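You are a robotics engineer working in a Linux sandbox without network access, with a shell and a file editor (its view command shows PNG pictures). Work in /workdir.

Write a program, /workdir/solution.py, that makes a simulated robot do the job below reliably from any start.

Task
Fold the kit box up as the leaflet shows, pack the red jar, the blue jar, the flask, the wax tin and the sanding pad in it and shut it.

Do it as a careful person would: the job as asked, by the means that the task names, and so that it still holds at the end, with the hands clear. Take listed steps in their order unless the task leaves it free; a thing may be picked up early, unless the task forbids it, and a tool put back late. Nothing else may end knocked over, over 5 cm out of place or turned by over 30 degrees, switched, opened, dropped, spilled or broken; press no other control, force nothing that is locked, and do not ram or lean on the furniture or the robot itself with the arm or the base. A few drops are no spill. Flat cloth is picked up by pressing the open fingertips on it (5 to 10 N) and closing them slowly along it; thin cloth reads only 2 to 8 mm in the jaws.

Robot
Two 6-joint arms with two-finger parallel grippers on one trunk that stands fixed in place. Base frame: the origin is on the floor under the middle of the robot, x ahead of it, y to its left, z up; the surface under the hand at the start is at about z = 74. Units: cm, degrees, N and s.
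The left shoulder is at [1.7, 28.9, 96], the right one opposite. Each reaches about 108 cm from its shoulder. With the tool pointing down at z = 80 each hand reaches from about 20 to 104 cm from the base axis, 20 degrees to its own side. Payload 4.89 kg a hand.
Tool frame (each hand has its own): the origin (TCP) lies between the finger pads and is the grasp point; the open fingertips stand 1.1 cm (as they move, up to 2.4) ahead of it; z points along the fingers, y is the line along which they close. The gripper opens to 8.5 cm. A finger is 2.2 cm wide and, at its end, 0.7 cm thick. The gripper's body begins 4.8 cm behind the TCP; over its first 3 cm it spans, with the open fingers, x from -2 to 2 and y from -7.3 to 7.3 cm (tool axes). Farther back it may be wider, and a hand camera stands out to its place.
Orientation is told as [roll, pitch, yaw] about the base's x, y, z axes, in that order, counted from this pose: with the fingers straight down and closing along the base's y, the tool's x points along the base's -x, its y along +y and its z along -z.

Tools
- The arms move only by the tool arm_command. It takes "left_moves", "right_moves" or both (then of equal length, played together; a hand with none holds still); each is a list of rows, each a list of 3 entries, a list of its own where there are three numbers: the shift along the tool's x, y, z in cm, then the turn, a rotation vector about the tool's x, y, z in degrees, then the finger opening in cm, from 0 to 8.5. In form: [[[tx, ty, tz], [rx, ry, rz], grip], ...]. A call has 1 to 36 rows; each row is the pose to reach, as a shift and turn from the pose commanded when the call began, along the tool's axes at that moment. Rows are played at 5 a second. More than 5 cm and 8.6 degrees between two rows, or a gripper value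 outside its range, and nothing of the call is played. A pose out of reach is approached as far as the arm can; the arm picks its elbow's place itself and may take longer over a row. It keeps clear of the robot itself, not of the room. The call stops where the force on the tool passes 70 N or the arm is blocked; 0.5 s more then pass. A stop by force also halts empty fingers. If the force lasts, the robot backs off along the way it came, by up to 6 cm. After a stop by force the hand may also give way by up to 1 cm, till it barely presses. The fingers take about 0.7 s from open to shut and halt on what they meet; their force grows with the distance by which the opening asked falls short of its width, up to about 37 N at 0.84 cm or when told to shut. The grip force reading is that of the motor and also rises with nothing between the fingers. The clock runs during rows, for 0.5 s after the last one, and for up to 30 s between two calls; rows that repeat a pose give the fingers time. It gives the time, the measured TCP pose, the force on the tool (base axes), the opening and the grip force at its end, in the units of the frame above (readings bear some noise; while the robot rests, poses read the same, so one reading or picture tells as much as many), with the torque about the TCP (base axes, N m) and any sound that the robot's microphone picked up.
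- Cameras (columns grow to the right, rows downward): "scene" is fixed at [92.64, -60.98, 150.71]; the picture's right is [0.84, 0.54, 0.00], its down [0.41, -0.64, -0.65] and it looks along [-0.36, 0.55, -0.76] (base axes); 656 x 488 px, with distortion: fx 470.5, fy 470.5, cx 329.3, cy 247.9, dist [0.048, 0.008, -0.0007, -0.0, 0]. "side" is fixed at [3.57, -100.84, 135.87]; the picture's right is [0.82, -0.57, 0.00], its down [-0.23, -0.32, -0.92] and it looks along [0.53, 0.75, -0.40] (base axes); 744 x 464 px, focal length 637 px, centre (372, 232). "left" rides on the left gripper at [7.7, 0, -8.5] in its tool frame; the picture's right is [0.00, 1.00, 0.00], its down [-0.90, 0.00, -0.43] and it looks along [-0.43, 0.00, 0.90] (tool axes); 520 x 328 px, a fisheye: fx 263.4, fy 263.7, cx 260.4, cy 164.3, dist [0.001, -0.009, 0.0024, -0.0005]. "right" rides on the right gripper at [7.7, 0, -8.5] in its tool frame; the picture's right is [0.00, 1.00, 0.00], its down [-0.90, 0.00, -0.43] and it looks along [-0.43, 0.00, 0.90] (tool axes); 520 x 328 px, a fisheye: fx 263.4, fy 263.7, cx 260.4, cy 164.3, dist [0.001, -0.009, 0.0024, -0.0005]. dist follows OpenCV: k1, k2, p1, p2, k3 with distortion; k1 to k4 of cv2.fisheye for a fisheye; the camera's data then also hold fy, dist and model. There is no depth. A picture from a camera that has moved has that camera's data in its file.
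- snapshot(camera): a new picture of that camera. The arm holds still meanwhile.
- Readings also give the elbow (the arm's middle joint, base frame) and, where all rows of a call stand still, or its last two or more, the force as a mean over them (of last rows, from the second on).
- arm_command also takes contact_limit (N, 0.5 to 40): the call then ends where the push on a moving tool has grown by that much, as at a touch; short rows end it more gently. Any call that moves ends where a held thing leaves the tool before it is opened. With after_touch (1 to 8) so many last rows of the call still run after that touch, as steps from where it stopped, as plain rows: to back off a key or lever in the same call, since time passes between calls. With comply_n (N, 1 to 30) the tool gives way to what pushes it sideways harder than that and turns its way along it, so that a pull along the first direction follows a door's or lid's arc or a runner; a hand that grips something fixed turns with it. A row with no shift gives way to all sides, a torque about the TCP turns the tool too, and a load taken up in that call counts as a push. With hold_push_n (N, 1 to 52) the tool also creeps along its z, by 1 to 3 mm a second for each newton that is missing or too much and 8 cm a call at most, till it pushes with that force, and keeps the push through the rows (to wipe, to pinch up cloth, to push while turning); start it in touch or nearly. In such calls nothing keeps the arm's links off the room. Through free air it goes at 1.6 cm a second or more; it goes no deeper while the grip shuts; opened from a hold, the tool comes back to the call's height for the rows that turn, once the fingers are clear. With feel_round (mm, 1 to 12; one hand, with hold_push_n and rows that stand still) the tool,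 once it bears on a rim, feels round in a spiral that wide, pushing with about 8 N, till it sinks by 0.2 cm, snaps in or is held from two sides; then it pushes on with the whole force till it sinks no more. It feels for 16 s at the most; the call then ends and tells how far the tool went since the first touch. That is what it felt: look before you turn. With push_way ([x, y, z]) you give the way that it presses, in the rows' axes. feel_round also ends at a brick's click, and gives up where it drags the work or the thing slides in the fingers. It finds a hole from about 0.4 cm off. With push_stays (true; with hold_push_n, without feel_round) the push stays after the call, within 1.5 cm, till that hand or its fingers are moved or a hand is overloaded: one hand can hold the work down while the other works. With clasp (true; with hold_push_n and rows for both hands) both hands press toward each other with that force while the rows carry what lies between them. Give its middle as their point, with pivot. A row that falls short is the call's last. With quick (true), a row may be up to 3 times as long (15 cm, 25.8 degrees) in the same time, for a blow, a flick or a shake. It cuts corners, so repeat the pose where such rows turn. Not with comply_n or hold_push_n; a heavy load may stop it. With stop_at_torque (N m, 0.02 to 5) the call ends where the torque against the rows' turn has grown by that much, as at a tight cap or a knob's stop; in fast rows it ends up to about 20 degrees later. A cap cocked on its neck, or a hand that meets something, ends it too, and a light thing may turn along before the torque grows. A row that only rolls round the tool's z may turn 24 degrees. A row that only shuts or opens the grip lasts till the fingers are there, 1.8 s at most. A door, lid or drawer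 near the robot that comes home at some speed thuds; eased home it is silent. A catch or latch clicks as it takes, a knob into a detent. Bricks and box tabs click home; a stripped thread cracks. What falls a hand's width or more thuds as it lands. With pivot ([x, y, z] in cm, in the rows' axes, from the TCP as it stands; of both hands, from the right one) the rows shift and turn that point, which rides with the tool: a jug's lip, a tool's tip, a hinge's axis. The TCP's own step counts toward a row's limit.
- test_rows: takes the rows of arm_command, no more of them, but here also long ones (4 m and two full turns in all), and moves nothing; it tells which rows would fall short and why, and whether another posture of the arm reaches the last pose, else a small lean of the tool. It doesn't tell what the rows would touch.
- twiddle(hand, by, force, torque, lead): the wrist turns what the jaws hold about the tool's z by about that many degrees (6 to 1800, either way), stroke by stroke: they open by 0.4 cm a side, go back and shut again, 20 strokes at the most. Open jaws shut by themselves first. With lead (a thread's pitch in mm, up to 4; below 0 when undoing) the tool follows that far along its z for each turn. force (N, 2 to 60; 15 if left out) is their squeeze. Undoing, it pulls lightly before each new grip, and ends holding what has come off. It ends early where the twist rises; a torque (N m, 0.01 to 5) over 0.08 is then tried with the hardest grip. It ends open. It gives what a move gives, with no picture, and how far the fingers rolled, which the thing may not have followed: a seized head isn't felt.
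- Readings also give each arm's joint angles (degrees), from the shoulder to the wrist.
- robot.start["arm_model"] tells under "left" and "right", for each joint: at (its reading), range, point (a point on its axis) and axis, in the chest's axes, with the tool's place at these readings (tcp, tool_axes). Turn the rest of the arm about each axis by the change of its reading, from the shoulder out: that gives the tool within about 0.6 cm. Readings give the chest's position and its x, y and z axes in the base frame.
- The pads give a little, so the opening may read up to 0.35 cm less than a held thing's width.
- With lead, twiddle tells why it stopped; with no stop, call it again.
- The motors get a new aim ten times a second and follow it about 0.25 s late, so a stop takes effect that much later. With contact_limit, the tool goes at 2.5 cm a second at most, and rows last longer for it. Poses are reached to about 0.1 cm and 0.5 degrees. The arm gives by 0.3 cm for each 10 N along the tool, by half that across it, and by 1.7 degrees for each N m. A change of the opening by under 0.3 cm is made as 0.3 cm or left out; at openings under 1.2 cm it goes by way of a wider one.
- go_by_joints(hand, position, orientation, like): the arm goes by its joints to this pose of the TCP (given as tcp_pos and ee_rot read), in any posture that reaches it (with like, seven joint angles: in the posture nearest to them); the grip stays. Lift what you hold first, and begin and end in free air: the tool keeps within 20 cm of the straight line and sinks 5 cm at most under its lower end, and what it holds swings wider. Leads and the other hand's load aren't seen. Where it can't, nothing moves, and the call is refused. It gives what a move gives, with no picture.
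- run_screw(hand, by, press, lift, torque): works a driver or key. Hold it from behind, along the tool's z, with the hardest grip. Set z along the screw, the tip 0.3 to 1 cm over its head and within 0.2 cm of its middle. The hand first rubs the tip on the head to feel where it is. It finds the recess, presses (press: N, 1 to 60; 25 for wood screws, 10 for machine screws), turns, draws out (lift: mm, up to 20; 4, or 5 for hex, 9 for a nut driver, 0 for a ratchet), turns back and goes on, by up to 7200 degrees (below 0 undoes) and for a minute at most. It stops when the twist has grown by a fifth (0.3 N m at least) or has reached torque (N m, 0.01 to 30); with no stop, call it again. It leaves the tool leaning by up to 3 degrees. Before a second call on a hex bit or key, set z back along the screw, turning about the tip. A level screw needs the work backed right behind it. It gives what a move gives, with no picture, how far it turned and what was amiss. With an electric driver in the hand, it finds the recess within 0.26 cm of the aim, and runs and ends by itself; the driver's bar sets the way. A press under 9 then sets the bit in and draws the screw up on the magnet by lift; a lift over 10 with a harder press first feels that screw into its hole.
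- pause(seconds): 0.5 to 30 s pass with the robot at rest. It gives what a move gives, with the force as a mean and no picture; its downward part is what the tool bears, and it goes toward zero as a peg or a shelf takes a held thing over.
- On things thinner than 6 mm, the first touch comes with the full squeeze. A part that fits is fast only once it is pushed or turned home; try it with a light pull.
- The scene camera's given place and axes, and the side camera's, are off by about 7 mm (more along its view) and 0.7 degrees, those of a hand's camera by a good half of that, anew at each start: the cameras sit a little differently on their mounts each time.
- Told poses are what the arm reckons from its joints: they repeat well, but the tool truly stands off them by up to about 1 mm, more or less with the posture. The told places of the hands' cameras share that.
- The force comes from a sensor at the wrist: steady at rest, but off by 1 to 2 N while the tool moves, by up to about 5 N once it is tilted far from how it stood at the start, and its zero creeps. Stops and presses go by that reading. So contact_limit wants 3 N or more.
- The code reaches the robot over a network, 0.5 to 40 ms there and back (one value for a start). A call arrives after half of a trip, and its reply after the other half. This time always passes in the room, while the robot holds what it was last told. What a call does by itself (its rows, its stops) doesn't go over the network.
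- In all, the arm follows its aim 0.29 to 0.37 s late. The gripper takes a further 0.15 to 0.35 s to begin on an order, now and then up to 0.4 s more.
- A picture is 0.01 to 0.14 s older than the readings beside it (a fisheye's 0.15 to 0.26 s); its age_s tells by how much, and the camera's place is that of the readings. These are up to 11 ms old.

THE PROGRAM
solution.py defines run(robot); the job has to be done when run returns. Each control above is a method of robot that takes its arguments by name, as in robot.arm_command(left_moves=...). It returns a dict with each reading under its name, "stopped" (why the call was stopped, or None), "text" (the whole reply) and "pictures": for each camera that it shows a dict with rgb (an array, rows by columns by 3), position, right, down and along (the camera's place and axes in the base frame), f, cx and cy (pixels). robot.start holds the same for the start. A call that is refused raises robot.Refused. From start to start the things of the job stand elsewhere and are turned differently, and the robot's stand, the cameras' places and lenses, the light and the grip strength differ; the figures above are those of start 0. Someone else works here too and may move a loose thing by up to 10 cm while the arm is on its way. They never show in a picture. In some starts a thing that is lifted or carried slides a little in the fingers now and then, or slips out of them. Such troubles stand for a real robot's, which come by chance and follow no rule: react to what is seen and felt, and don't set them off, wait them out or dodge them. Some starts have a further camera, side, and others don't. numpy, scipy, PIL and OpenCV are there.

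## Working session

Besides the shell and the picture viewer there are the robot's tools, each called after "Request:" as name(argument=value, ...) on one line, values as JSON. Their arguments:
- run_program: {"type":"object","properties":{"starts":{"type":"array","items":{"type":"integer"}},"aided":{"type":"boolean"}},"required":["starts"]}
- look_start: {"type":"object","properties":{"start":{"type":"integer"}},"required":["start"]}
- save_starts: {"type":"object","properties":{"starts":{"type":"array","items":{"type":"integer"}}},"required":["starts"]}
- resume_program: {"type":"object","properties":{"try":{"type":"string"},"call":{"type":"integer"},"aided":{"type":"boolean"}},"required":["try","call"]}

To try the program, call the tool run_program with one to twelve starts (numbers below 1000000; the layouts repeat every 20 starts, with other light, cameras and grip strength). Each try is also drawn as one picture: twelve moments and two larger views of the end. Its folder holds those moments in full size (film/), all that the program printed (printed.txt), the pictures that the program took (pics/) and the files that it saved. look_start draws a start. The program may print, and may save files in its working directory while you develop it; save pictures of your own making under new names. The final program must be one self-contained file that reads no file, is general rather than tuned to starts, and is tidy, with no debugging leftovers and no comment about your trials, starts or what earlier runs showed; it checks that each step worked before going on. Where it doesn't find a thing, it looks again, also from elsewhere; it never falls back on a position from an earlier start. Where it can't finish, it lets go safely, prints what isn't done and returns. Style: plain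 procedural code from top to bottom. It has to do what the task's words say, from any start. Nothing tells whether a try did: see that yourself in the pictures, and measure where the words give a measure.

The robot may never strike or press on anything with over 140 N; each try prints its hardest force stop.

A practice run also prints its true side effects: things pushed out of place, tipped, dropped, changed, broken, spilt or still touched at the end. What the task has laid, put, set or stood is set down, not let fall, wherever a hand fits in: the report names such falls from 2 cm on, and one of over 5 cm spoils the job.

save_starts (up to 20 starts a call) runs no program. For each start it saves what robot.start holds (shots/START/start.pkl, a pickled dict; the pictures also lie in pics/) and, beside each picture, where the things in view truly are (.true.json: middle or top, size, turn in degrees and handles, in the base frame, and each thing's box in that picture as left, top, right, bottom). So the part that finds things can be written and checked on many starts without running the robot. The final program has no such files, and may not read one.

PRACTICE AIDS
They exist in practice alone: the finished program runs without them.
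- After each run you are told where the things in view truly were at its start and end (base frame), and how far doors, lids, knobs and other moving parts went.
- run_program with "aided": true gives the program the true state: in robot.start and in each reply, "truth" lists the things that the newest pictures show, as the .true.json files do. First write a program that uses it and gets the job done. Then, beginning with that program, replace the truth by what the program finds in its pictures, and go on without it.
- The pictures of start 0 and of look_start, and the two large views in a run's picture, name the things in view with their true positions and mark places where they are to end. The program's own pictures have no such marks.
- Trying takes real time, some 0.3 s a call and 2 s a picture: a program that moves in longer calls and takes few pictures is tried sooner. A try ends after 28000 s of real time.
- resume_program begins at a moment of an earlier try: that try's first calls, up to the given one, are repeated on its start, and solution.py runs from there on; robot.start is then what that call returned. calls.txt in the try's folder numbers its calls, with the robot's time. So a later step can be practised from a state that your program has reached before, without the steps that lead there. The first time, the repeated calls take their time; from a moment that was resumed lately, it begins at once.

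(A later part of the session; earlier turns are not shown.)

Request:
run_program(starts=[1,2,3,4,5,6,11,17,18,19], aided=true)

```text
start 1: the program ran to its end; ended at 1452 s after 755 calls; force stops 3, the hardest at 70 N; side effects: none; picture: runs/038_start1/film.png
truly, at the start (base frame, cm): kit box middle [64.6, -5.5, 74.1], turned -7.0 degrees; red jar middle [59.2, -33.4, 75.5], turned 49.0 degrees; kit box inside top [64.7, -5.3, 74.3], turned -7.0 degrees; blue jar middle [77.0, -31.5, 75.5], turned 126.0 degrees; flask middle [46.6, -39.8, 75.1], turned 41.0 degrees; wax tin middle [69.4, 39.1, 75.0], turned -144.0 degrees; sanding pad middle [52.0, 31.2, 75.1], turned -171.0 degrees; kit box left lid wing middle [56.2, 17.5, 74.1], turned to 0.0 degrees (shut 90.0, open 0.0); kit box left back ear middle [53.7, 6.8, 74.1], turned to 0.0 degrees (shut 90.0, open 0.0); kit box lid middle [67.4, 15.7, 74.1], turned to 0.0 degrees (shut 90.0, open 0.0); kit box back wall middle [66.1, 5.4, 74.1], turned to -0.0 degrees (shut 90.0, open 0.0); kit box left side middle [52.3, -3.9, 74.1], turned to 0.0 degrees (shut 90.0, open 0.0); kit box lid flap middle [68.7, 25.5, 74.1], turned to 0.0 degrees (shut 90.0, open 0.0); kit box inner wall middle [62.4, -22.4, 74.1], turned to -0.0 degrees (shut 90.0, open 0.0); kit box right lid wing middle [78.7, 14.6, 74.1], turned to 0.0 degrees (shut 90.0, open 0.0); kit box wall top middle [62.8, -19.4, 74.1], turned to -0.0 degrees (shut 90.0, open 0.0)
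truly, at the end (base frame, cm): kit box middle [65.6, -4.2, 74.2], turned -21.0 degrees; red jar middle [58.9, -41.0, 75.5], turned 48.0 degrees; kit box inside top [65.6, -4.1, 74.3], turned -21.0 degrees; blue jar middle [77.0, -31.5, 75.5], turned 126.0 degrees; flask middle [46.6, -39.8, 75.1], turned 41.0 degrees; wax tin middle [69.4, 39.1, 75.0], turned -144.0 degrees; sanding pad middle [52.0, 31.2, 75.1], turned -171.0 degrees; kit box inner wall middle [61.5, -14.6, 81.0], turned to 5.9 degrees (shut 90.0, open 0.0); kit box wall top middle [61.1, -15.6, 78.1], turned to 64.5 degrees (shut 90.0, open 0.0); kit box right front ear middle [69.0, -14.3, 77.0], turned to 84.4 degrees (shut 90.0, open 0.0); kit box front wall middle [61.8, -13.8, 76.0], turned to 41.3 degrees (shut 90.0, open 0.0); kit box left front ear middle [55.5, -9.0, 77.6], turned to 85.1 degrees (shut 90.0, open 0.0); kit box left back ear middle [61.4, 6.2, 77.6], turned to 82.6 degrees (shut 90.0, open 0.0); kit box right back ear middle [74.8, 0.8, 77.0], turned to 85.1 degrees (shut 90.0, open 0.0); kit box right side middle [74.6, -7.8, 76.9], turned to 88.1 degrees (shut 90.0, open 0.0); kit box back wall middle [69.5, 6.0, 74.2], turned to 0.0 degrees (shut 90.0, open 0.0)
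truly, parts that move: kit box left lid wing turns from 90 (shut) to 0 (open) degrees: 0 at the start, 0 to 0 on the way, 0 at the end; kit box left back ear turns from 90 (shut) to 0 (open) degrees: 0 at the start, -18.9 to 144.3 on the way, 82.6 at the end; kit box lid turns from 90 (shut) to 0 (open) degrees: 0 at the start, -0.2 to 0 on the way, -0 at the end; kit box back wall turns from 90 (shut) to 0 (open) degrees: -0 at the start, -0 to 0.2 on the way, 0 at the end; kit box left side turns from 90 (shut) to 0 (open) degrees: 0 at the start, 0 to 142.3 on the way, 73.2 at the end; kit box lid flap turns from 90 (shut) to 0 (open) degrees: 0 at the start, 0 to 0 on the way, 0 at the end; kit box inner wall turns from 90 (shut) to 0 (open) degrees: -0 at the start, -0 to 17.5 on the way, 5.9 at the end; kit box right lid wing turns from 90 (shut) to 0 (open) degrees: 0 at the start, 0 to 0 on the way, 0 at the end
Trying to raise the sides: the arm met something: stopped in row 25 (right hand): the force on the tool passed its limit
Trying to build the front wall: the arm met something: stopped in row 7 (right hand): the force on the tool passed its l
Trying to build the front wall: the tabs of the front wall do not click home.
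Trying to build the front wall: the arm met something: stopped in row 5 (right hand): the force on the tool passed its l
Trying to build the front wall: the tabs of the front wall do not click home.
t1452 carry_out TROUBLE could not build the front wall ['[-0.42  7.21 24.05] F[-0.2  1.9  2.2]', '[ 0.59 -9.83 23.89] F[
Giving up: could not build the front wall. Still to do: build the front wall, fold the edges of the lid, raise the back

start 2: the program ran to its end; ended at 842 s after 450 calls; force stops 0; side effects: none; picture: runs/038_start2/film.png
truly, at the start (base frame, cm): kit box middle [64.9, -7.9, 74.1], turned 0.0 degrees; red jar middle [53.6, -31.9, 75.5], turned -5.0 degrees; kit box inside top [64.9, -7.8, 74.3], turned 0.0 degrees; blue jar middle [74.5, -32.0, 75.5], turned 148.0 degrees; flask middle [63.7, -41.5, 75.1], turned 104.0 degrees; wax tin middle [59.8, 42.1, 75.0], turned 55.0 degrees; sanding pad middle [87.1, 36.9, 75.1], turned 71.0 degrees; kit box inner wall middle [64.8, -25.0, 74.1], turned to -0.0 degrees (shut 90.0, open 0.0); kit box wall top middle [64.8, -21.9, 74.1], turned to -0.0 degrees (shut 90.0, open 0.0); kit box right front ear middle [77.2, -18.7, 74.1], turned to -0.0 degrees (shut 90.0, open 0.0); kit box front wall middle [64.8, -18.9, 74.1], turned to -0.0 degrees (shut 90.0, open 0.0); kit box lid flap middle [64.9, 23.3, 74.1], turned to 0.0 degrees (shut 90.0, open 0.0); kit box lid middle [64.9, 13.4, 74.1], turned to 0.0 degrees (shut 90.0, open 0.0); kit box left lid wing middle [53.6, 13.8, 74.1], turned to 0.0 degrees (shut 90.0, open 0.0); kit box left front ear middle [52.4, -18.7, 74.1], turned to -0.0 degrees (shut 90.0, open 0.0); scrap tray middle [71.5, -63.0, 75.6], turned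 -90.0 degrees
truly, at the end (base frame, cm): kit box middle [65.4, -8.9, 74.1], turned -2.0 degrees; red jar middle [63.7, -12.8, 75.8], turned 73.0 degrees; kit box inside top [65.4, -8.7, 74.3], turned -2.0 degrees; blue jar middle [70.4, -5.3, 75.8], turned -177.0 degrees; flask middle [69.7, -11.1, 75.4], turned 134.0 degrees; wax tin middle [59.6, -8.8, 75.3], turned 46.0 degrees; sanding pad middle [64.3, -4.0, 75.4], turned -5.0 degrees; yellow dish middle [52.5, 62.0, 74.7], turned -90.0 degrees; kit box wall top middle [65.1, -16.8, 79.6], turned to 94.1 degrees (shut 90.0, open 0.0); kit box left front ear middle [58.4, -16.5, 76.9], turned to 89.6 degrees (shut 90.0, open 0.0); kit box front wall middle [65.1, -17.1, 76.9], turned to 89.5 degrees (shut 90.0, open 0.0); kit box inner wall middle [65.1, -16.4, 76.9], turned to 85.1 degrees (shut 90.0, open 0.0); kit box lid flap middle [65.2, -15.9, 76.7], turned to 85.2 degrees (shut 90.0, open 0.0); scrap tray middle [71.5, -63.0, 75.6], turned -90.0 degrees; kit box right front ear middle [71.8, -17.0, 76.9], turned to 89.6 degrees (shut 90.0, open 0.0); folded blue t-shirt middle [73.7, 66.7, 77.1], turned -89.0 degrees
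truly, parts that move: kit box inner wall turns from 90 (shut) to 0 (open) degrees: -0 at the start, -0 to 109.6 on the way, 85.1 at the end; kit box wall top turns from 90 (shut) to 0 (open) degrees: -0 at the start, -0 to 98.3 on the way, 94.1 at the end; kit box right front ear turns from 90 (shut) to 0 (open) degrees: -0 at the start, -54 to 151.3 on the way, 89.6 at the end; kit box front wall turns from 90 (shut) to 0 (open) degrees: -0 at the start, -0 to 90.5 on the way, 89.5 at the end; kit box lid flap turns from 90 (shut) to 0 (open) degrees: 0 at the start, 0 to 108.7 on the way, 85.2 at the end; kit box lid turns from 90 (shut) to 0 (open) degrees: 0 at the start, -0.3 to 94.6 on the way, 94.6 at the end; kit box left lid wing turns from 90 (shut) to 0 (open) degrees: 0 at the start, 0 to 165.4 on the way, 95.7 at the end; kit box left front ear turns from 90 (shut) to 0 (open) degrees: -0 at the start, -57.4 to 152.5 on the way, 89.6 at the end
The box is folded, packed and shut.

start 3: the program ran to its end; ended at 843 s after 459 calls; force stops 0; side effects: none; picture: runs/038_start3/film.png
truly, at the start (base frame, cm): kit box middle [73.9, -4.6, 74.1], turned 1.0 degrees; red jar middle [62.1, -27.2, 75.5], turned 17.0 degrees; kit box inside top [73.9, -4.4, 74.3], turned 1.0 degrees; blue jar middle [91.2, -28.6, 75.5], turned -21.0 degrees; flask middle [76.5, -38.5, 75.1], turned 17.0 degrees; wax tin middle [60.6, 43.4, 75.0], turned -139.0 degrees; sanding pad middle [70.5, 35.8, 75.1], turned -177.0 degrees; kit box left lid wing middle [62.2, 16.9, 74.1], turned to 0.0 degrees (shut 90.0, open 0.0); kit box left back ear middle [61.3, 6.0, 74.1], turned to 0.0 degrees (shut 90.0, open 0.0); kit box inner wall middle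 [74.1, -21.7, 74.1], turned to -0.0 degrees (shut 90.0, open 0.0); kit box lid flap middle [73.4, 26.7, 74.1], turned to 0.0 degrees (shut 90.0, open 0.0); kit box wall top middle [74.0, -18.6, 74.1], turned to -0.0 degrees (shut 90.0, open 0.0); kit box lid middle [73.6, 16.7, 74.1], turned to 0.0 degrees (shut 90.0, open 0.0); kit box front wall middle [74.0, -15.5, 74.1], turned to -0.0 degrees (shut 90.0, open 0.0); kit box left front ear middle [61.6, -15.5, 74.1], turned to -0.0 degrees (shut 90.0, open 0.0); kit box back wall middle [73.7, 6.3, 74.1], turned to -0.0 degrees (shut 90.0, open 0.0)
truly, at the end (base frame, cm): kit box middle [71.1, -4.3, 74.1], turned 5.0 degrees; red jar middle [69.7, -8.4, 75.8], turned 103.0 degrees; kit box inside top [71.1, -4.2, 74.3], turned 5.0 degrees; blue jar middle [75.8, -0.1, 75.8], turned 21.0 degrees; flask middle [75.7, -6.1, 75.4], turned -38.0 degrees; wax tin middle [65.5, -5.0, 75.3], turned -144.0 degrees; sanding pad middle [69.5, 0.2, 75.4], turned -178.0 degrees; yellow dish middle [57.5, 67.0, 74.7], turned -90.0 degrees; scrap tray middle [76.5, -58.0, 75.6], turned -90.0 degrees; kit box left front ear middle [65.2, -12.8, 76.8], turned to 89.6 degrees (shut 90.0, open 0.0); acorn finial middle [76.5, -76.2, 94.7], turned -90.0 degrees; kit box wall top middle [71.9, -12.2, 79.6], turned to 94.3 degrees (shut 90.0, open 0.0)
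truly, parts that move: kit box left lid wing turns from 90 (shut) to 0 (open) degrees: 0 at the start, 0 to 161.8 on the way, 93.6 at the end; kit box left back ear turns from 90 (shut) to 0 (open) degrees: 0 at the start, -68 to 152.4 on the way, 89.6 at the end; kit box inner wall turns from 90 (shut) to 0 (open) degrees: -0 at the start, -0 to 110.2 on the way, 85 at the end; kit box lid flap turns from 90 (shut) to 0 (open) degrees: 0 at the start, 0 to 108.8 on the way, 85.2 at the end; kit box wall top turns from 90 (shut) to 0 (open) degrees: -0 at the start, -0 to 97.9 on the way, 94.3 at the end; kit box lid turns from 90 (shut) to 0 (open) degrees: 0 at the start, -0.3 to 94.6 on the way, 94.6 at the end; kit box front wall turns from 90 (shut) to 0 (open) degrees: -0 at the start, -0 to 90.6 on the way, 89.5 at the end; kit box left front ear turns from 90 (shut) to 0 (open) degrees: -0 at the start, -68.1 to 155.7 on the way, 89.6 at the end
The box is folded, packed and shut.

start 4: the program ran to its end; ended at 790 s after 434 calls; force stops 0; side effects: none; picture: runs/038_start4/film.png
truly, at the start (base frame, cm): kit box middle [64.1, -16.1, 74.1], turned 6.0 degrees; red jar middle [71.6, -51.8, 75.5], turned -97.0 degrees; kit box inside top [64.1, -16.0, 74.3], turned 6.0 degrees; blue jar middle [62.8, -42.1, 75.5], turned -24.0 degrees; flask middle [87.5, -36.3, 75.1], turned 89.0 degrees; wax tin middle [58.6, 23.8, 75.0], turned -99.0 degrees; sanding pad middle [70.1, 26.2, 75.1], turned 132.0 degrees; kit box inner wall middle [66.1, -33.1, 74.1], turned to -0.0 degrees (shut 90.0, open 0.0); kit box left front ear middle [53.0, -28.2, 74.1], turned to -0.0 degrees (shut 90.0, open 0.0); kit box wall top middle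 [65.7, -30.1, 74.1], turned to -0.0 degrees (shut 90.0, open 0.0); kit box lid flap middle [60.6, 14.9, 74.1], turned to 0.0 degrees (shut 90.0, open 0.0); kit box front wall middle [65.4, -27.0, 74.1], turned to -0.0 degrees (shut 90.0, open 0.0); kit box left lid wing middle [50.4, 4.1, 74.1], turned to 0.0 degrees (shut 90.0, open 0.0); kit box lid middle [61.7, 5.1, 74.1], turned to 0.0 degrees (shut 90.0, open 0.0); kit box right lid wing middle [72.9, 6.7, 74.1], turned to 0.0 degrees (shut 90.0, open 0.0); kit box left side middle [51.8, -17.5, 74.1], turned to 0.0 degrees (shut 90.0, open 0.0)
truly, at the end (base frame, cm): kit box middle [65.5, -12.3, 74.1], turned 3.0 degrees; red jar middle [64.0, -16.5, 75.8], turned -59.0 degrees; kit box inside top [65.5, -12.2, 74.3], turned 3.0 degrees; blue jar middle [70.4, -8.4, 75.8], turned 15.0 degrees; flask middle [70.2, -14.3, 75.4], turned -41.0 degrees; wax tin middle [59.9, -13.1, 75.3], turned -107.0 degrees; sanding pad middle [64.1, -7.7, 75.4], turned -179.0 degrees; yellow dish middle [52.5, 57.0, 74.7], turned -90.0 degrees; kit box left front ear middle [59.3, -20.5, 76.9], turned to 89.6 degrees (shut 90.0, open 0.0); kit box wall top middle [66.0, -20.2, 79.6], turned to 94.2 degrees (shut 90.0, open 0.0); kit box front wall middle [66.0, -20.5, 76.9], turned to 89.5 degrees (shut 90.0, open 0.0); kit box inner wall middle [65.9, -19.8, 76.9], turned to 85.0 degrees (shut 90.0, open 0.0); kit box lid flap middle [65.9, -19.3, 76.8], turned to 85.5 degrees (shut 90.0, open 0.0); folded blue t-shirt middle [73.7, 61.7, 77.1], turned -89.0 degrees; kit box left side middle [55.9, -12.9, 76.9], turned to 90.0 degrees (shut 90.0, open 0.0); kit box left lid wing middle [56.5, -12.4, 77.2], turned to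 93.7 degrees (shut 90.0, open 0.0)
truly, parts that move: kit box inner wall turns from 90 (shut) to 0 (open) degrees: -0 at the start, -0 to 108.6 on the way, 85 at the end; kit box left front ear turns from 90 (shut) to 0 (open) degrees: -0 at the start, -58.4 to 152.2 on the way, 89.6 at the end; kit box wall top turns from 90 (shut) to 0 (open) degrees: -0 at the start, -0 to 97.9 on the way, 94.2 at the end; kit box lid flap turns from 90 (shut) to 0 (open) degrees: 0 at the start, 0 to 109.9 on the way, 85.5 at the end; kit box front wall turns from 90 (shut) to 0 (open) degrees: -0 at the start, -0 to 90.5 on the way, 89.5 at the end; kit box left lid wing turns from 90 (shut) to 0 (open) degrees: 0 at the start, 0 to 162.1 on the way, 93.7 at the end; kit box lid turns from 90 (shut) to 0 (open) degrees: 0 at the start, -0.1 to 94.2 on the way, 94.2 at the end; kit box right lid wing turns from 90 (shut) to 0 (open) degrees: 0 at the start, 0 to 162.6 on the way, 88.2 at the end
The wax tin slipped out of the fingers.
The sanding pad slipped out of the fingers.
The box is folded, packed and shut.

start 5: the program ran to its end; ended at 937 s after 483 calls; force stops 0; side effects: none; picture: runs/038_start5/film.png
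truly, at the start (base frame, cm): kit box middle [56.5, -0.1, 74.1], turned 39.0 degrees; red jar middle [73.0, -19.2, 75.5], turned 83.0 degrees; kit box inside top [56.4, 0.0, 74.3], turned 39.0 degrees; blue jar middle [57.5, -29.6, 75.5], turned 149.0 degrees; flask middle [53.2, -38.0, 75.1], turned 142.0 degrees; wax tin middle [58.0, 36.3, 75.0], turned -137.0 degrees; sanding pad middle [68.1, 46.2, 75.1], turned 179.0 degrees; kit box left front ear middle [53.6, -16.2, 74.1], turned to -0.0 degrees (shut 90.0, open 0.0); kit box right back ear middle [59.5, 16.1, 74.1], turned to 0.0 degrees (shut 90.0, open 0.0); kit box right lid wing middle [51.9, 23.9, 74.1], turned to 0.0 degrees (shut 90.0, open 0.0); kit box left side middle [46.8, -7.8, 74.1], turned to 0.0 degrees (shut 90.0, open 0.0); kit box right side middle [66.3, 7.7, 74.1], turned to -0.0 degrees (shut 90.0, open 0.0); kit box wall top middle [65.3, -11.0, 74.1], turned to -0.0 degrees (shut 90.0, open 0.0); kit box front wall middle [63.4, -8.6, 74.1], turned to -0.0 degrees (shut 90.0, open 0.0); kit box inner wall middle [67.2, -13.4, 74.1], turned to -0.0 degrees (shut 90.0, open 0.0); kit box back wall middle [49.7, 8.5, 74.1], turned to -0.0 degrees (shut 90.0, open 0.0)
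truly, at the end (base frame, cm): kit box middle [59.6, 0.9, 74.1], turned 11.0 degrees; red jar middle [59.0, -2.9, 75.8], turned -6.0 degrees; kit box inside top [59.6, 1.1, 74.3], turned 11.0 degrees; blue jar middle [63.6, 5.5, 75.8], turned -164.0 degrees; flask middle [64.3, -0.1, 75.4], turned 146.0 degrees; wax tin middle [53.9, -0.3, 75.3], turned -135.0 degrees; sanding pad middle [57.6, 5.4, 75.4], turned -172.0 degrees; yellow dish middle [47.5, 62.0, 74.7], turned -90.0 degrees; scrap tray middle [66.5, -63.0, 75.6], turned -90.0 degrees; folded blue t-shirt middle [68.7, 66.7, 77.1], turned -89.0 degrees; folded blue t-shirt middle [67.9, 65.9, 75.0], turned -91.0 degrees; acorn finial middle [66.5, -81.2, 94.7], turned -90.0 degrees; kit box back wall middle [58.0, 9.0, 76.9], turned to 87.8 degrees (shut 90.0, open 0.0); kit box left front ear middle [54.5, -8.1, 76.9], turned to 89.6 degrees (shut 90.0, open 0.0); kit box wall top middle [61.1, -6.8, 79.6], turned to 94.5 degrees (shut 90.0, open 0.0); kit box right back ear middle [64.6, 9.9, 76.8], turned to 89.5 degrees (shut 90.0, open 0.0)
truly, parts that move: kit box left front ear turns from 90 (shut) to 0 (open) degrees: -0 at the start, -65.5 to 150.7 on the way, 89.6 at the end; kit box right back ear turns from 90 (shut) to 0 (open) degrees: 0 at the start, -63.4 to 152.8 on the way, 89.5 at the end; kit box right lid wing turns from 90 (shut) to 0 (open) degrees: 0 at the start, 0 to 164.2 on the way, 95.6 at the end; kit box left side turns from 90 (shut) to 0 (open) degrees: 0 at the start, 0 to 157 on the way, 90 at the end; kit box right side turns from 90 (shut) to 0 (open) degrees: -0 at the start, -0 to 156.4 on the way, 91.2 at the end; kit box wall top turns from 90 (shut) to 0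 (open) degrees: -0 at the start, -0 to 98.1 on the way, 94.5 at the end; kit box front wall turns from 90 (shut) to 0 (open) degrees: -0 at the start, -0 to 90.5 on the way, 89.5 at the end; kit box inner wall turns from 90 (shut) to 0 (open) degrees: -0 at the start, -0 to 109.5 on the way, 84.7 at the end
The box is folded, packed and shut.

start 6: the program ran to its end; ended at 825 s after 431 calls; force stops 1, the hardest at 70 N; side effects: none; picture: runs/038_start6/film.png
truly, at the start (base frame, cm): kit box middle [63.1, -9.9, 74.1], turned 2.0 degrees; red jar middle [50.9, -40.8, 75.5], turned -33.0 degrees; kit box inside top [63.1, -9.8, 74.3], turned 2.0 degrees; blue jar middle [63.4, -41.3, 75.5], turned 65.0 degrees; flask middle [77.8, -31.4, 75.1], turned 37.0 degrees; wax tin middle [53.8, 35.7, 75.0], turned 13.0 degrees; sanding pad middle [70.5, 36.4, 75.1], turned 175.0 degrees; kit box inner wall middle [63.7, -27.0, 74.1], turned to -0.0 degrees (shut 90.0, open 0.0); kit box left lid wing middle [50.9, 11.3, 74.1], turned to 0.0 degrees (shut 90.0, open 0.0); kit box left front ear middle [51.1, -21.2, 74.1], turned to -0.0 degrees (shut 90.0, open 0.0); kit box lid middle [62.3, 11.4, 74.1], turned to 0.0 degrees (shut 90.0, open 0.0); kit box wall top middle [63.6, -23.9, 74.1], turned to -0.0 degrees (shut 90.0, open 0.0); kit box left back ear middle [50.3, 0.3, 74.1], turned to 0.0 degrees (shut 90.0, open 0.0); kit box back wall middle [62.7, 1.0, 74.1], turned to -0.0 degrees (shut 90.0, open 0.0); kit box front wall middle [63.5, -20.9, 74.1], turned to -0.0 degrees (shut 90.0, open 0.0); kit box lid flap middle [61.9, 21.3, 74.1], turned to 0.0 degrees (shut 90.0, open 0.0)
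truly, at the end (base frame, cm): kit box middle [63.9, -11.4, 74.1], turned 0.0 degrees; red jar middle [62.4, -15.5, 75.8], turned 46.0 degrees; kit box inside top [63.9, -11.3, 74.3], turned 0.0 degrees; blue jar middle [68.9, -7.8, 75.8], turned 100.0 degrees; flask middle [68.4, -13.5, 75.4], turned -44.0 degrees; wax tin middle [58.1, -11.5, 75.3], turned 0.0 degrees; sanding pad middle [62.7, -6.7, 75.4], turned 177.0 degrees; kit box wall top middle [63.9, -19.3, 79.6], turned to 94.7 degrees (shut 90.0, open 0.0); kit box left front ear middle [57.2, -19.3, 76.9], turned to 89.6 degrees (shut 90.0, open 0.0); yellow dish middle [52.5, 62.0, 74.7], turned -90.0 degrees; kit box front wall middle [63.9, -19.6, 76.9], turned to 89.5 degrees (shut 90.0, open 0.0); kit box inner wall middle [63.9, -18.9, 76.9], turned to 84.5 degrees (shut 90.0, open 0.0); kit box lid flap middle [63.9, -18.5, 76.8], turned to 85.5 degrees (shut 90.0, open 0.0); kit box right front ear middle [70.6, -19.3, 76.9], turned to 89.6 degrees (shut 90.0, open 0.0); kit box left side middle [54.3, -11.4, 76.9], turned to 90.6 degrees (shut 90.0, open 0.0); scrap tray middle [71.5, -63.0, 75.6], turned -90.0 degrees
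truly, parts that move: kit box inner wall turns from 90 (shut) to 0 (open) degrees: -0 at the start, -0 to 108 on the way, 84.5 at the end; kit box left lid wing turns from 90 (shut) to 0 (open) degrees: 0 at the start, 0 to 164.5 on the way, 95.8 at the end; kit box left front ear turns from 90 (shut) to 0 (open) degrees: -0 at the start, -59 to 152.6 on the way, 89.6 at the end; kit box lid turns from 90 (shut) to 0 (open) degrees: 0 at the start, -0.3 to 94.3 on the way, 94.3 at the end; kit box wall top turns from 90 (shut) to 0 (open) degrees: -0 at the start, -0 to 97.7 on the way, 94.7 at the end; kit box left back ear turns from 90 (shut) to 0 (open) degrees: 0 at the start, -59 to 150.9 on the way, 89.6 at the end; kit box back wall turns from 90 (shut) to 0 (open) degrees: -0 at the start, -0.1 to 90.5 on the way, 87.8 at the end; kit box front wall turns from 90 (shut) to 0 (open) degrees: -0 at the start, -0 to 90.4 on the way, 89.5 at the end
Trying to raise the sides: the arm met something: stopped in row 1 (right hand): the force on the tool passed its limit 
The box is folded, packed and shut.

start 11: the program ran to its end; ended at 920 s after 490 calls; force stops 2, the hardest at 70 N; side effects: none; picture: runs/038_start11/film.png
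truly, at the start (base frame, cm): kit box middle [54.3, -17.5, 74.1], turned 33.0 degrees; red jar middle [78.2, -28.4, 75.5], turned -38.0 degrees; kit box inside top [54.2, -17.3, 74.3], turned 33.0 degrees; blue jar middle [43.1, -41.5, 75.5], turned 146.0 degrees; flask middle [55.5, -49.4, 75.1], turned 31.0 degrees; wax tin middle [61.8, 25.9, 75.0], turned -150.0 degrees; sanding pad middle [54.7, 41.5, 75.1], turned 150.0 degrees; kit box right lid wing middle [52.1, 6.9, 74.1], turned to 0.0 degrees (shut 90.0, open 0.0); kit box right back ear middle [58.9, -1.7, 74.1], turned to 0.0 degrees (shut 90.0, open 0.0); kit box inner wall middle [63.5, -31.8, 74.1], turned to -0.0 degrees (shut 90.0, open 0.0); kit box lid middle [42.8, 0.5, 74.1], turned to -0.0 degrees (shut 90.0, open 0.0); kit box left front ear middle [49.7, -33.2, 74.1], turned to -0.0 degrees (shut 90.0, open 0.0); kit box wall top middle [61.9, -29.3, 74.1], turned to -0.0 degrees (shut 90.0, open 0.0); kit box lid flap middle [37.4, 8.8, 74.1], turned to 0.0 degrees (shut 90.0, open 0.0); kit box back wall middle [48.4, -8.3, 74.1], turned to -0.0 degrees (shut 90.0, open 0.0); kit box front wall middle [60.2, -26.7, 74.1], turned to -0.0 degrees (shut 90.0, open 0.0)
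truly, at the end (base frame, cm): kit box middle [55.9, -18.7, 74.1], turned 3.0 degrees; red jar middle [54.4, -22.9, 75.8], turned 1.0 degrees; kit box inside top [55.9, -18.5, 74.3], turned 3.0 degrees; blue jar middle [60.6, -14.8, 75.8], turned -174.0 degrees; flask middle [60.5, -20.7, 75.4], turned -41.0 degrees; wax tin middle [50.1, -19.3, 75.3], turned -157.0 degrees; sanding pad middle [54.3, -14.2, 75.4], turned -179.0 degrees; kit box wall top middle [56.3, -26.5, 79.6], turned to 92.0 degrees (shut 90.0, open 0.0); kit box left front ear middle [49.6, -26.9, 76.9], turned to 89.6 degrees (shut 90.0, open 0.0); kit box front wall middle [56.3, -26.8, 76.9], turned to 89.5 degrees (shut 90.0, open 0.0); kit box inner wall middle [56.3, -26.1, 76.9], turned to 87.3 degrees (shut 90.0, open 0.0); kit box lid flap middle [56.3, -25.8, 76.7], turned to 87.6 degrees (shut 90.0, open 0.0); kit box right front ear middle [63.1, -26.1, 76.9], turned to 89.6 degrees (shut 90.0, open 0.0); kit box lid middle [55.8, -18.2, 79.3], turned to 92.5 degrees (shut 90.0, open 0.0); yellow dish middle [42.5, 57.0, 74.7], turned -90.0 degrees; folded blue t-shirt middle [63.7, 61.7, 77.1], turned -89.0 degrees
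truly, parts that move: kit box right lid wing turns from 90 (shut) to 0 (open) degrees: 0 at the start, 0 to 162.2 on the way, 93.8 at the end; kit box right back ear turns from 90 (shut) to 0 (open) degrees: 0 at the start, -41.7 to 152.3 on the way, 89.6 at the end; kit box inner wall turns from 90 (shut) to 0 (open) degrees: -0 at the start, -0 to 109.2 on the way, 87.3 at the end; kit box lid turns from 90 (shut) to 0 (open) degrees: -0 at the start, -0.3 to 92.5 on the way, 92.5 at the end; kit box left front ear turns from 90 (shut) to 0 (open) degrees: -0 at the start, -53.9 to 149.6 on the way, 89.6 at the end; kit box wall top turns from 90 (shut) to 0 (open) degrees: -0 at the start, -0 to 98 on the way, 92 at the end; kit box lid flap turns from 90 (shut) to 0 (open) degrees: 0 at the start, 0 to 108.8 on the way, 87.6 at the end; kit box back wall turns from 90 (shut) to 0 (open) degrees: -0 at the start, -0.1 to 90.5 on the way, 89.9 at the end
Trying to raise the sides: the arm met something: stopped in row 1 (right hand): the force on the tool passed its limit 
Trying to raise the sides: the arm met something: stopped in row 2 (right hand): the force on the tool passed its limit 
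The box is folded, packed and shut.

start 17: the program ran to its end; ended at 748 s after 404 calls; force stops 0; side effects: none; picture: runs/038_start17/film.png
truly, at the start (base frame, cm): kit box middle [74.2, -7.7, 74.1], turned 149.0 degrees; red jar middle [65.7, -45.0, 75.5], turned 147.0 degrees; kit box inside top [74.1, -7.9, 74.3], turned 149.0 degrees; blue jar middle [89.1, -35.0, 75.5], turned -56.0 degrees; flask middle [78.9, -44.6, 75.1], turned 174.0 degrees; wax tin middle [83.5, 25.9, 75.0], turned 105.0 degrees; sanding pad middle [71.4, 35.3, 75.1], turned 64.0 degrees; kit box lid flap middle [58.3, -34.6, 74.1], turned to 0.0 degrees (shut 90.0, open 0.0); kit box left lid wing middle [72.9, -32.1, 74.1], turned to 0.0 degrees (shut 90.0, open 0.0); kit box right front ear middle [69.0, 7.9, 74.1], turned to -0.0 degrees (shut 90.0, open 0.0); kit box lid middle [63.3, -26.1, 74.1], turned to 0.0 degrees (shut 90.0, open 0.0); kit box right side middle [63.5, -1.4, 74.1], turned to 0.0 degrees (shut 90.0, open 0.0); kit box left back ear middle [79.4, -23.3, 74.1], turned to 0.0 degrees (shut 90.0, open 0.0); kit box back wall middle [68.6, -17.1, 74.1], turned to -0.0 degrees (shut 90.0, open 0.0); kit box right lid wing middle [53.4, -20.6, 74.1], turned to 0.0 degrees (shut 90.0, open 0.0); kit box front wall middle [79.8, 1.7, 74.1], turned to -0.0 degrees (shut 90.0, open 0.0)
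truly, at the end (base frame, cm): kit box middle [72.5, -3.2, 74.1], turned -179.0 degrees; red jar middle [70.8, 0.8, 75.8], turned 68.0 degrees; kit box inside top [72.6, -3.4, 74.3], turned -179.0 degrees; blue jar middle [77.7, -6.5, 75.8], turned -91.0 degrees; flask middle [77.0, -0.8, 75.4], turned -135.0 degrees; wax tin middle [66.9, -2.9, 75.3], turned 114.0 degrees; sanding pad middle [71.5, -8.0, 75.4], turned 4.0 degrees; yellow dish middle [62.5, 62.0, 74.7], turned -90.0 degrees; kit box right back ear middle [66.0, -11.2, 76.9], turned to 89.5 degrees (shut 90.0, open 0.0)
truly, parts that move: kit box lid flap turns from 90 (shut) to 0 (open) degrees: 0 at the start, 0 to 109.5 on the way, 85.7 at the end; kit box left lid wing turns from 90 (shut) to 0 (open) degrees: 0 at the start, 0 to 161.8 on the way, 93.4 at the end; kit box right front ear turns from 90 (shut) to 0 (open) degrees: -0 at the start, -52.8 to 151 on the way, 89.6 at the end; kit box lid turns from 90 (shut) to 0 (open) degrees: 0 at the start, -0.3 to 94.1 on the way, 94.1 at the end; kit box right side turns from 90 (shut) to 0 (open) degrees: 0 at the start, 0 to 153.2 on the way, 89.8 at the end; kit box left back ear turns from 90 (shut) to 0 (open) degrees: 0 at the start, -43.3 to 151.5 on the way, 89.5 at the end; kit box back wall turns from 90 (shut) to 0 (open) degrees: -0 at the start, -0.1 to 90.5 on the way, 87.8 at the end; kit box right lid wing turns from 90 (shut) to 0 (open) degrees: 0 at the start, 0 to 162.6 on the way, 94.4 at the end
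The box is folded, packed and shut.

start 18: the program ran to its end; ended at 889 s after 490 calls; force stops 0; side effects: none; picture: runs/038_start18/film.png
truly, at the start (base frame, cm): kit box middle [61.4, -6.5, 74.1], turned 27.0 degrees; red jar middle [86.0, -23.1, 75.5], turned -26.0 degrees; kit box inside top [61.4, -6.4, 74.3], turned 27.0 degrees; blue jar middle [71.0, -36.3, 75.5], turned -31.0 degrees; flask middle [54.3, -38.6, 75.1], turned 165.0 degrees; wax tin middle [57.4, 35.5, 75.0], turned 87.0 degrees; sanding pad middle [85.5, 11.5, 75.1], turned 104.0 degrees; kit box right lid wing middle [61.8, 17.9, 74.1], turned to 0.0 degrees (shut 90.0, open 0.0); kit box lid middle [51.8, 12.5, 74.1], turned to -0.0 degrees (shut 90.0, open 0.0); kit box lid flap middle [47.4, 21.4, 74.1], turned to 0.0 degrees (shut 90.0, open 0.0); kit box right back ear middle [67.7, 8.7, 74.1], turned to 0.0 degrees (shut 90.0, open 0.0); kit box back wall middle [56.5, 3.2, 74.1], turned to -0.0 degrees (shut 90.0, open 0.0); kit box left front ear middle [55.2, -21.7, 74.1], turned to -0.0 degrees (shut 90.0, open 0.0); kit box inner wall middle [69.1, -21.8, 74.1], turned to -0.0 degrees (shut 90.0, open 0.0); kit box wall top middle [67.8, -19.0, 74.1], turned to -0.0 degrees (shut 90.0, open 0.0); kit box left lid wing middle [41.6, 7.7, 74.1], turned to 0.0 degrees (shut 90.0, open 0.0)
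truly, at the end (base frame, cm): kit box middle [63.5, -8.2, 74.1], turned 4.0 degrees; red jar middle [62.1, -12.2, 75.8], turned 58.0 degrees; kit box inside top [63.5, -8.0, 74.3], turned 4.0 degrees; blue jar middle [68.3, -4.0, 75.8], turned 10.0 degrees; flask middle [68.2, -9.9, 75.4], turned 140.0 degrees; wax tin middle [57.8, -8.7, 75.3], turned 80.0 degrees; sanding pad middle [61.9, -3.5, 75.4], turned -179.0 degrees; yellow dish middle [52.5, 62.0, 74.7], turned -90.0 degrees; kit box wall top middle [64.0, -16.0, 79.6], turned to 94.5 degrees (shut 90.0, open 0.0); kit box left front ear middle [57.4, -16.4, 76.8], turned to 89.6 degrees (shut 90.0, open 0.0); kit box front wall middle [64.0, -16.3, 76.9], turned to 89.5 degrees (shut 90.0, open 0.0); kit box inner wall middle [64.0, -15.6, 76.9], turned to 84.8 degrees (shut 90.0, open 0.0); kit box lid flap middle [64.0, -15.2, 76.9], turned to 85.9 degrees (shut 90.0, open 0.0); scrap tray middle [71.5, -63.0, 75.6], turned -90.0 degrees; kit box right front ear middle [70.7, -15.5, 76.9], turned to 89.6 degrees (shut 90.0, open 0.0); folded blue t-shirt middle [73.7, 66.7, 77.1], turned -89.0 degrees
truly, parts that move: kit box right lid wing turns from 90 (shut) to 0 (open) degrees: 0 at the start, 0 to 168.1 on the way, 97.3 at the end; kit box lid turns from 90 (shut) to 0 (open) degrees: -0 at the start, -0.3 to 93.9 on the way, 93.9 at the end; kit box lid flap turns from 90 (shut) to 0 (open) degrees: 0 at the start, 0 to 108.7 on the way, 85.9 at the end; kit box right back ear turns from 90 (shut) to 0 (open) degrees: 0 at the start, -56.1 to 151.2 on the way, 89.5 at the end; kit box back wall turns from 90 (shut) to 0 (open) degrees: -0 at the start, -0.1 to 90.5 on the way, 87.8 at the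 end; kit box left front ear turns from 90 (shut) to 0 (open) degrees: -0 at the start, -67.3 to 153.8 on the way, 89.6 at the end; kit box inner wall turns from 90 (shut) to 0 (open) degrees: -0 at the start, -0 to 108.6 on the way, 84.8 at the end; kit box wall top turns from 90 (shut) to 0 (open) degrees: -0 at the start, -0 to 98.4 on the way, 94.5 at the end
The box is folded, packed and shut.

start 19: the program ran to its end; ended at 791 s after 413 calls; force stops 0; side effects: none; picture: runs/038_start19/film.png
truly, at the start (base frame, cm): kit box middle [52.5, -6.4, 74.1], turned 25.0 degrees; red jar middle [77.8, -36.9, 75.5], turned -26.0 degrees; kit box inside top [52.4, -6.3, 74.3], turned 25.0 degrees; blue jar middle [47.6, -42.0, 75.5], turned -63.0 degrees; flask middle [64.9, -34.7, 75.1], turned 17.0 degrees; wax tin middle [72.5, 22.9, 75.0], turned -51.0 degrees; sanding pad middle [55.0, 34.5, 75.1], turned 128.0 degrees; kit box inner wall middle [59.6, -21.9, 74.1], turned to -0.0 degrees (shut 90.0, open 0.0); kit box right lid wing middle [53.7, 18.0, 74.1], turned to 0.0 degrees (shut 90.0, open 0.0); kit box right back ear middle [59.2, 8.5, 74.1], turned to 0.0 degrees (shut 90.0, open 0.0); kit box wall top middle [58.4, -19.1, 74.1], turned to -0.0 degrees (shut 90.0, open 0.0); kit box lid middle [43.5, 12.9, 74.1], turned to -0.0 degrees (shut 90.0, open 0.0); kit box back wall middle [47.9, 3.5, 74.1], turned to -0.0 degrees (shut 90.0, open 0.0); kit box front wall middle [57.1, -16.3, 74.1], turned to -0.0 degrees (shut 90.0, open 0.0); kit box right side middle [63.8, -1.2, 74.1], turned to 0.0 degrees (shut 90.0, open 0.0); kit box lid flap middle [39.4, 22.0, 74.1], turned to 0.0 degrees (shut 90.0, open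 0.0)
truly, at the end (base frame, cm): kit box middle [54.0, -7.0, 74.1], turned 4.0 degrees; red jar middle [52.4, -10.9, 75.8], turned 58.0 degrees; kit box inside top [54.0, -6.8, 74.3], turned 4.0 degrees; blue jar middle [58.6, -2.8, 75.8], turned -23.0 degrees; flask middle [58.5, -8.8, 75.4], turned -39.0 degrees; wax tin middle [48.2, -7.5, 75.3], turned -73.0 degrees; sanding pad middle [52.6, -2.4, 75.4], turned -178.0 degrees; kit box wall top middle [54.5, -14.8, 79.6], turned to 94.6 degrees (shut 90.0, open 0.0); yellow dish middle [42.5, 62.0, 74.7], turned -90.0 degrees; scrap tray middle [61.5, -63.0, 75.6], turned -90.0 degrees; folded blue t-shirt middle [63.7, 66.7, 77.1], turned -89.0 degrees; kit box front wall middle [54.6, -15.1, 76.9], turned to 89.5 degrees (shut 90.0, open 0.0); kit box left front ear middle [47.8, -15.3, 76.9], turned to 89.6 degrees (shut 90.0, open 0.0); kit box inner wall middle [54.5, -14.4, 76.9], turned to 84.6 degrees (shut 90.0, open 0.0); kit box lid flap middle [54.5, -14.0, 76.9], turned to 86.1 degrees (shut 90.0, open 0.0); folded blue t-shirt middle [62.9, 65.9, 75.0], turned -91.0 degrees
truly, parts that move: kit box inner wall turns from 90 (shut) to 0 (open) degrees: -0 at the start, -0 to 99.6 on the way, 84.6 at the end; kit box right lid wing turns from 90 (shut) to 0 (open) degrees: 0 at the start, 0 to 163.7 on the way, 94.7 at the end; kit box right back ear turns from 90 (shut) to 0 (open) degrees: 0 at the start, -61.6 to 150.6 on the way, 89.5 at the end; kit box wall top turns from 90 (shut) to 0 (open) degrees: -0 at the start, -0 to 98.4 on the way, 94.6 at the end; kit box lid turns from 90 (shut) to 0 (open) degrees: -0 at the start, -0.3 to 93.7 on the way, 93.7 at the end; kit box back wall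 turns from 90 (shut) to 0 (open) degrees: -0 at the start, -0.1 to 90.5 on the way, 87.8 at the end; kit box front wall turns from 90 (shut) to 0 (open) degrees: -0 at the start, -0 to 90.5 on the way, 89.5 at the end; kit box right side turns from 90 (shut) to 0 (open) degrees: 0 at the start, 0 to 155.8 on the way, 90 at the end
The box is folded, packed and shut.
```

```bash
cd /workdir && ls && wc -l src/*.py && ls runs | tail -15 && cat build.sh
```

```text
__pycache__
build.sh
dev
log.txt
mk.sh
pics
runs
shots
solution.py
src
start0
t
  249 src/1_motion.py
  269 src/2_box_sight.py
  221 src/3_bench.py
  371 src/4_handling.py
  351 src/5_fold.py
  206 src/6_main.py
 1667 total
036_start9
037_start0
037_start15
037_start7
037_start9
038_start1
038_start11
038_start17
038_start18
038_start19
038_start2
038_start3
038_start4
038_start5
038_start6
#!/bin/bash
# ./build.sh            -> clean solution.py (trace lines dropped)
# ./build.sh 'OVERRIDE=1;VERBOSE=0' [state.pkl]  -> with the debug overlay (full log in log.txt); with a state file: for resume_program
cd /workdir
if [ -n "$1" ]; then
  cat src/*.py > solution.py
  printf "\n\nOVERRIDE=0; VERBOSE=0; STOP_AT=''; INHAND=0; RESUME=None\n$1\n" >> solution.py
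  if [ -n "$2" ]; then python3 - "$2" >> solution.py <<'P'
import sys,base64,zlib,os,re
f=sys.argv[1]; w=os.path.basename(f).split('_'); t=float(w[-1][:-4])
what={'sides':'raise the sides','lid':'fold','box':w[1],'wall':'build' if w[1]=='build' else 'raise the back'}[w[2]]
print(f"RESUME=[{what!r},{base64.b64encode(zlib.compress(open(f,'rb').read()))!r}]")
for l in open(os.path.dirname(f)+'/calls.txt'):
    m=re.search(r'([\d.]+) s',l)
    if m and abs(float(m.group(1))-t)<0.7: sys.stderr.write(l[:100]+'\n')
P
  fi
  cat dev/overlay.py >> solution.py
else
  cat src/*.py | grep -v '^ *trace(' > solution.py
fi
python3 -m py_compile solution.py
```

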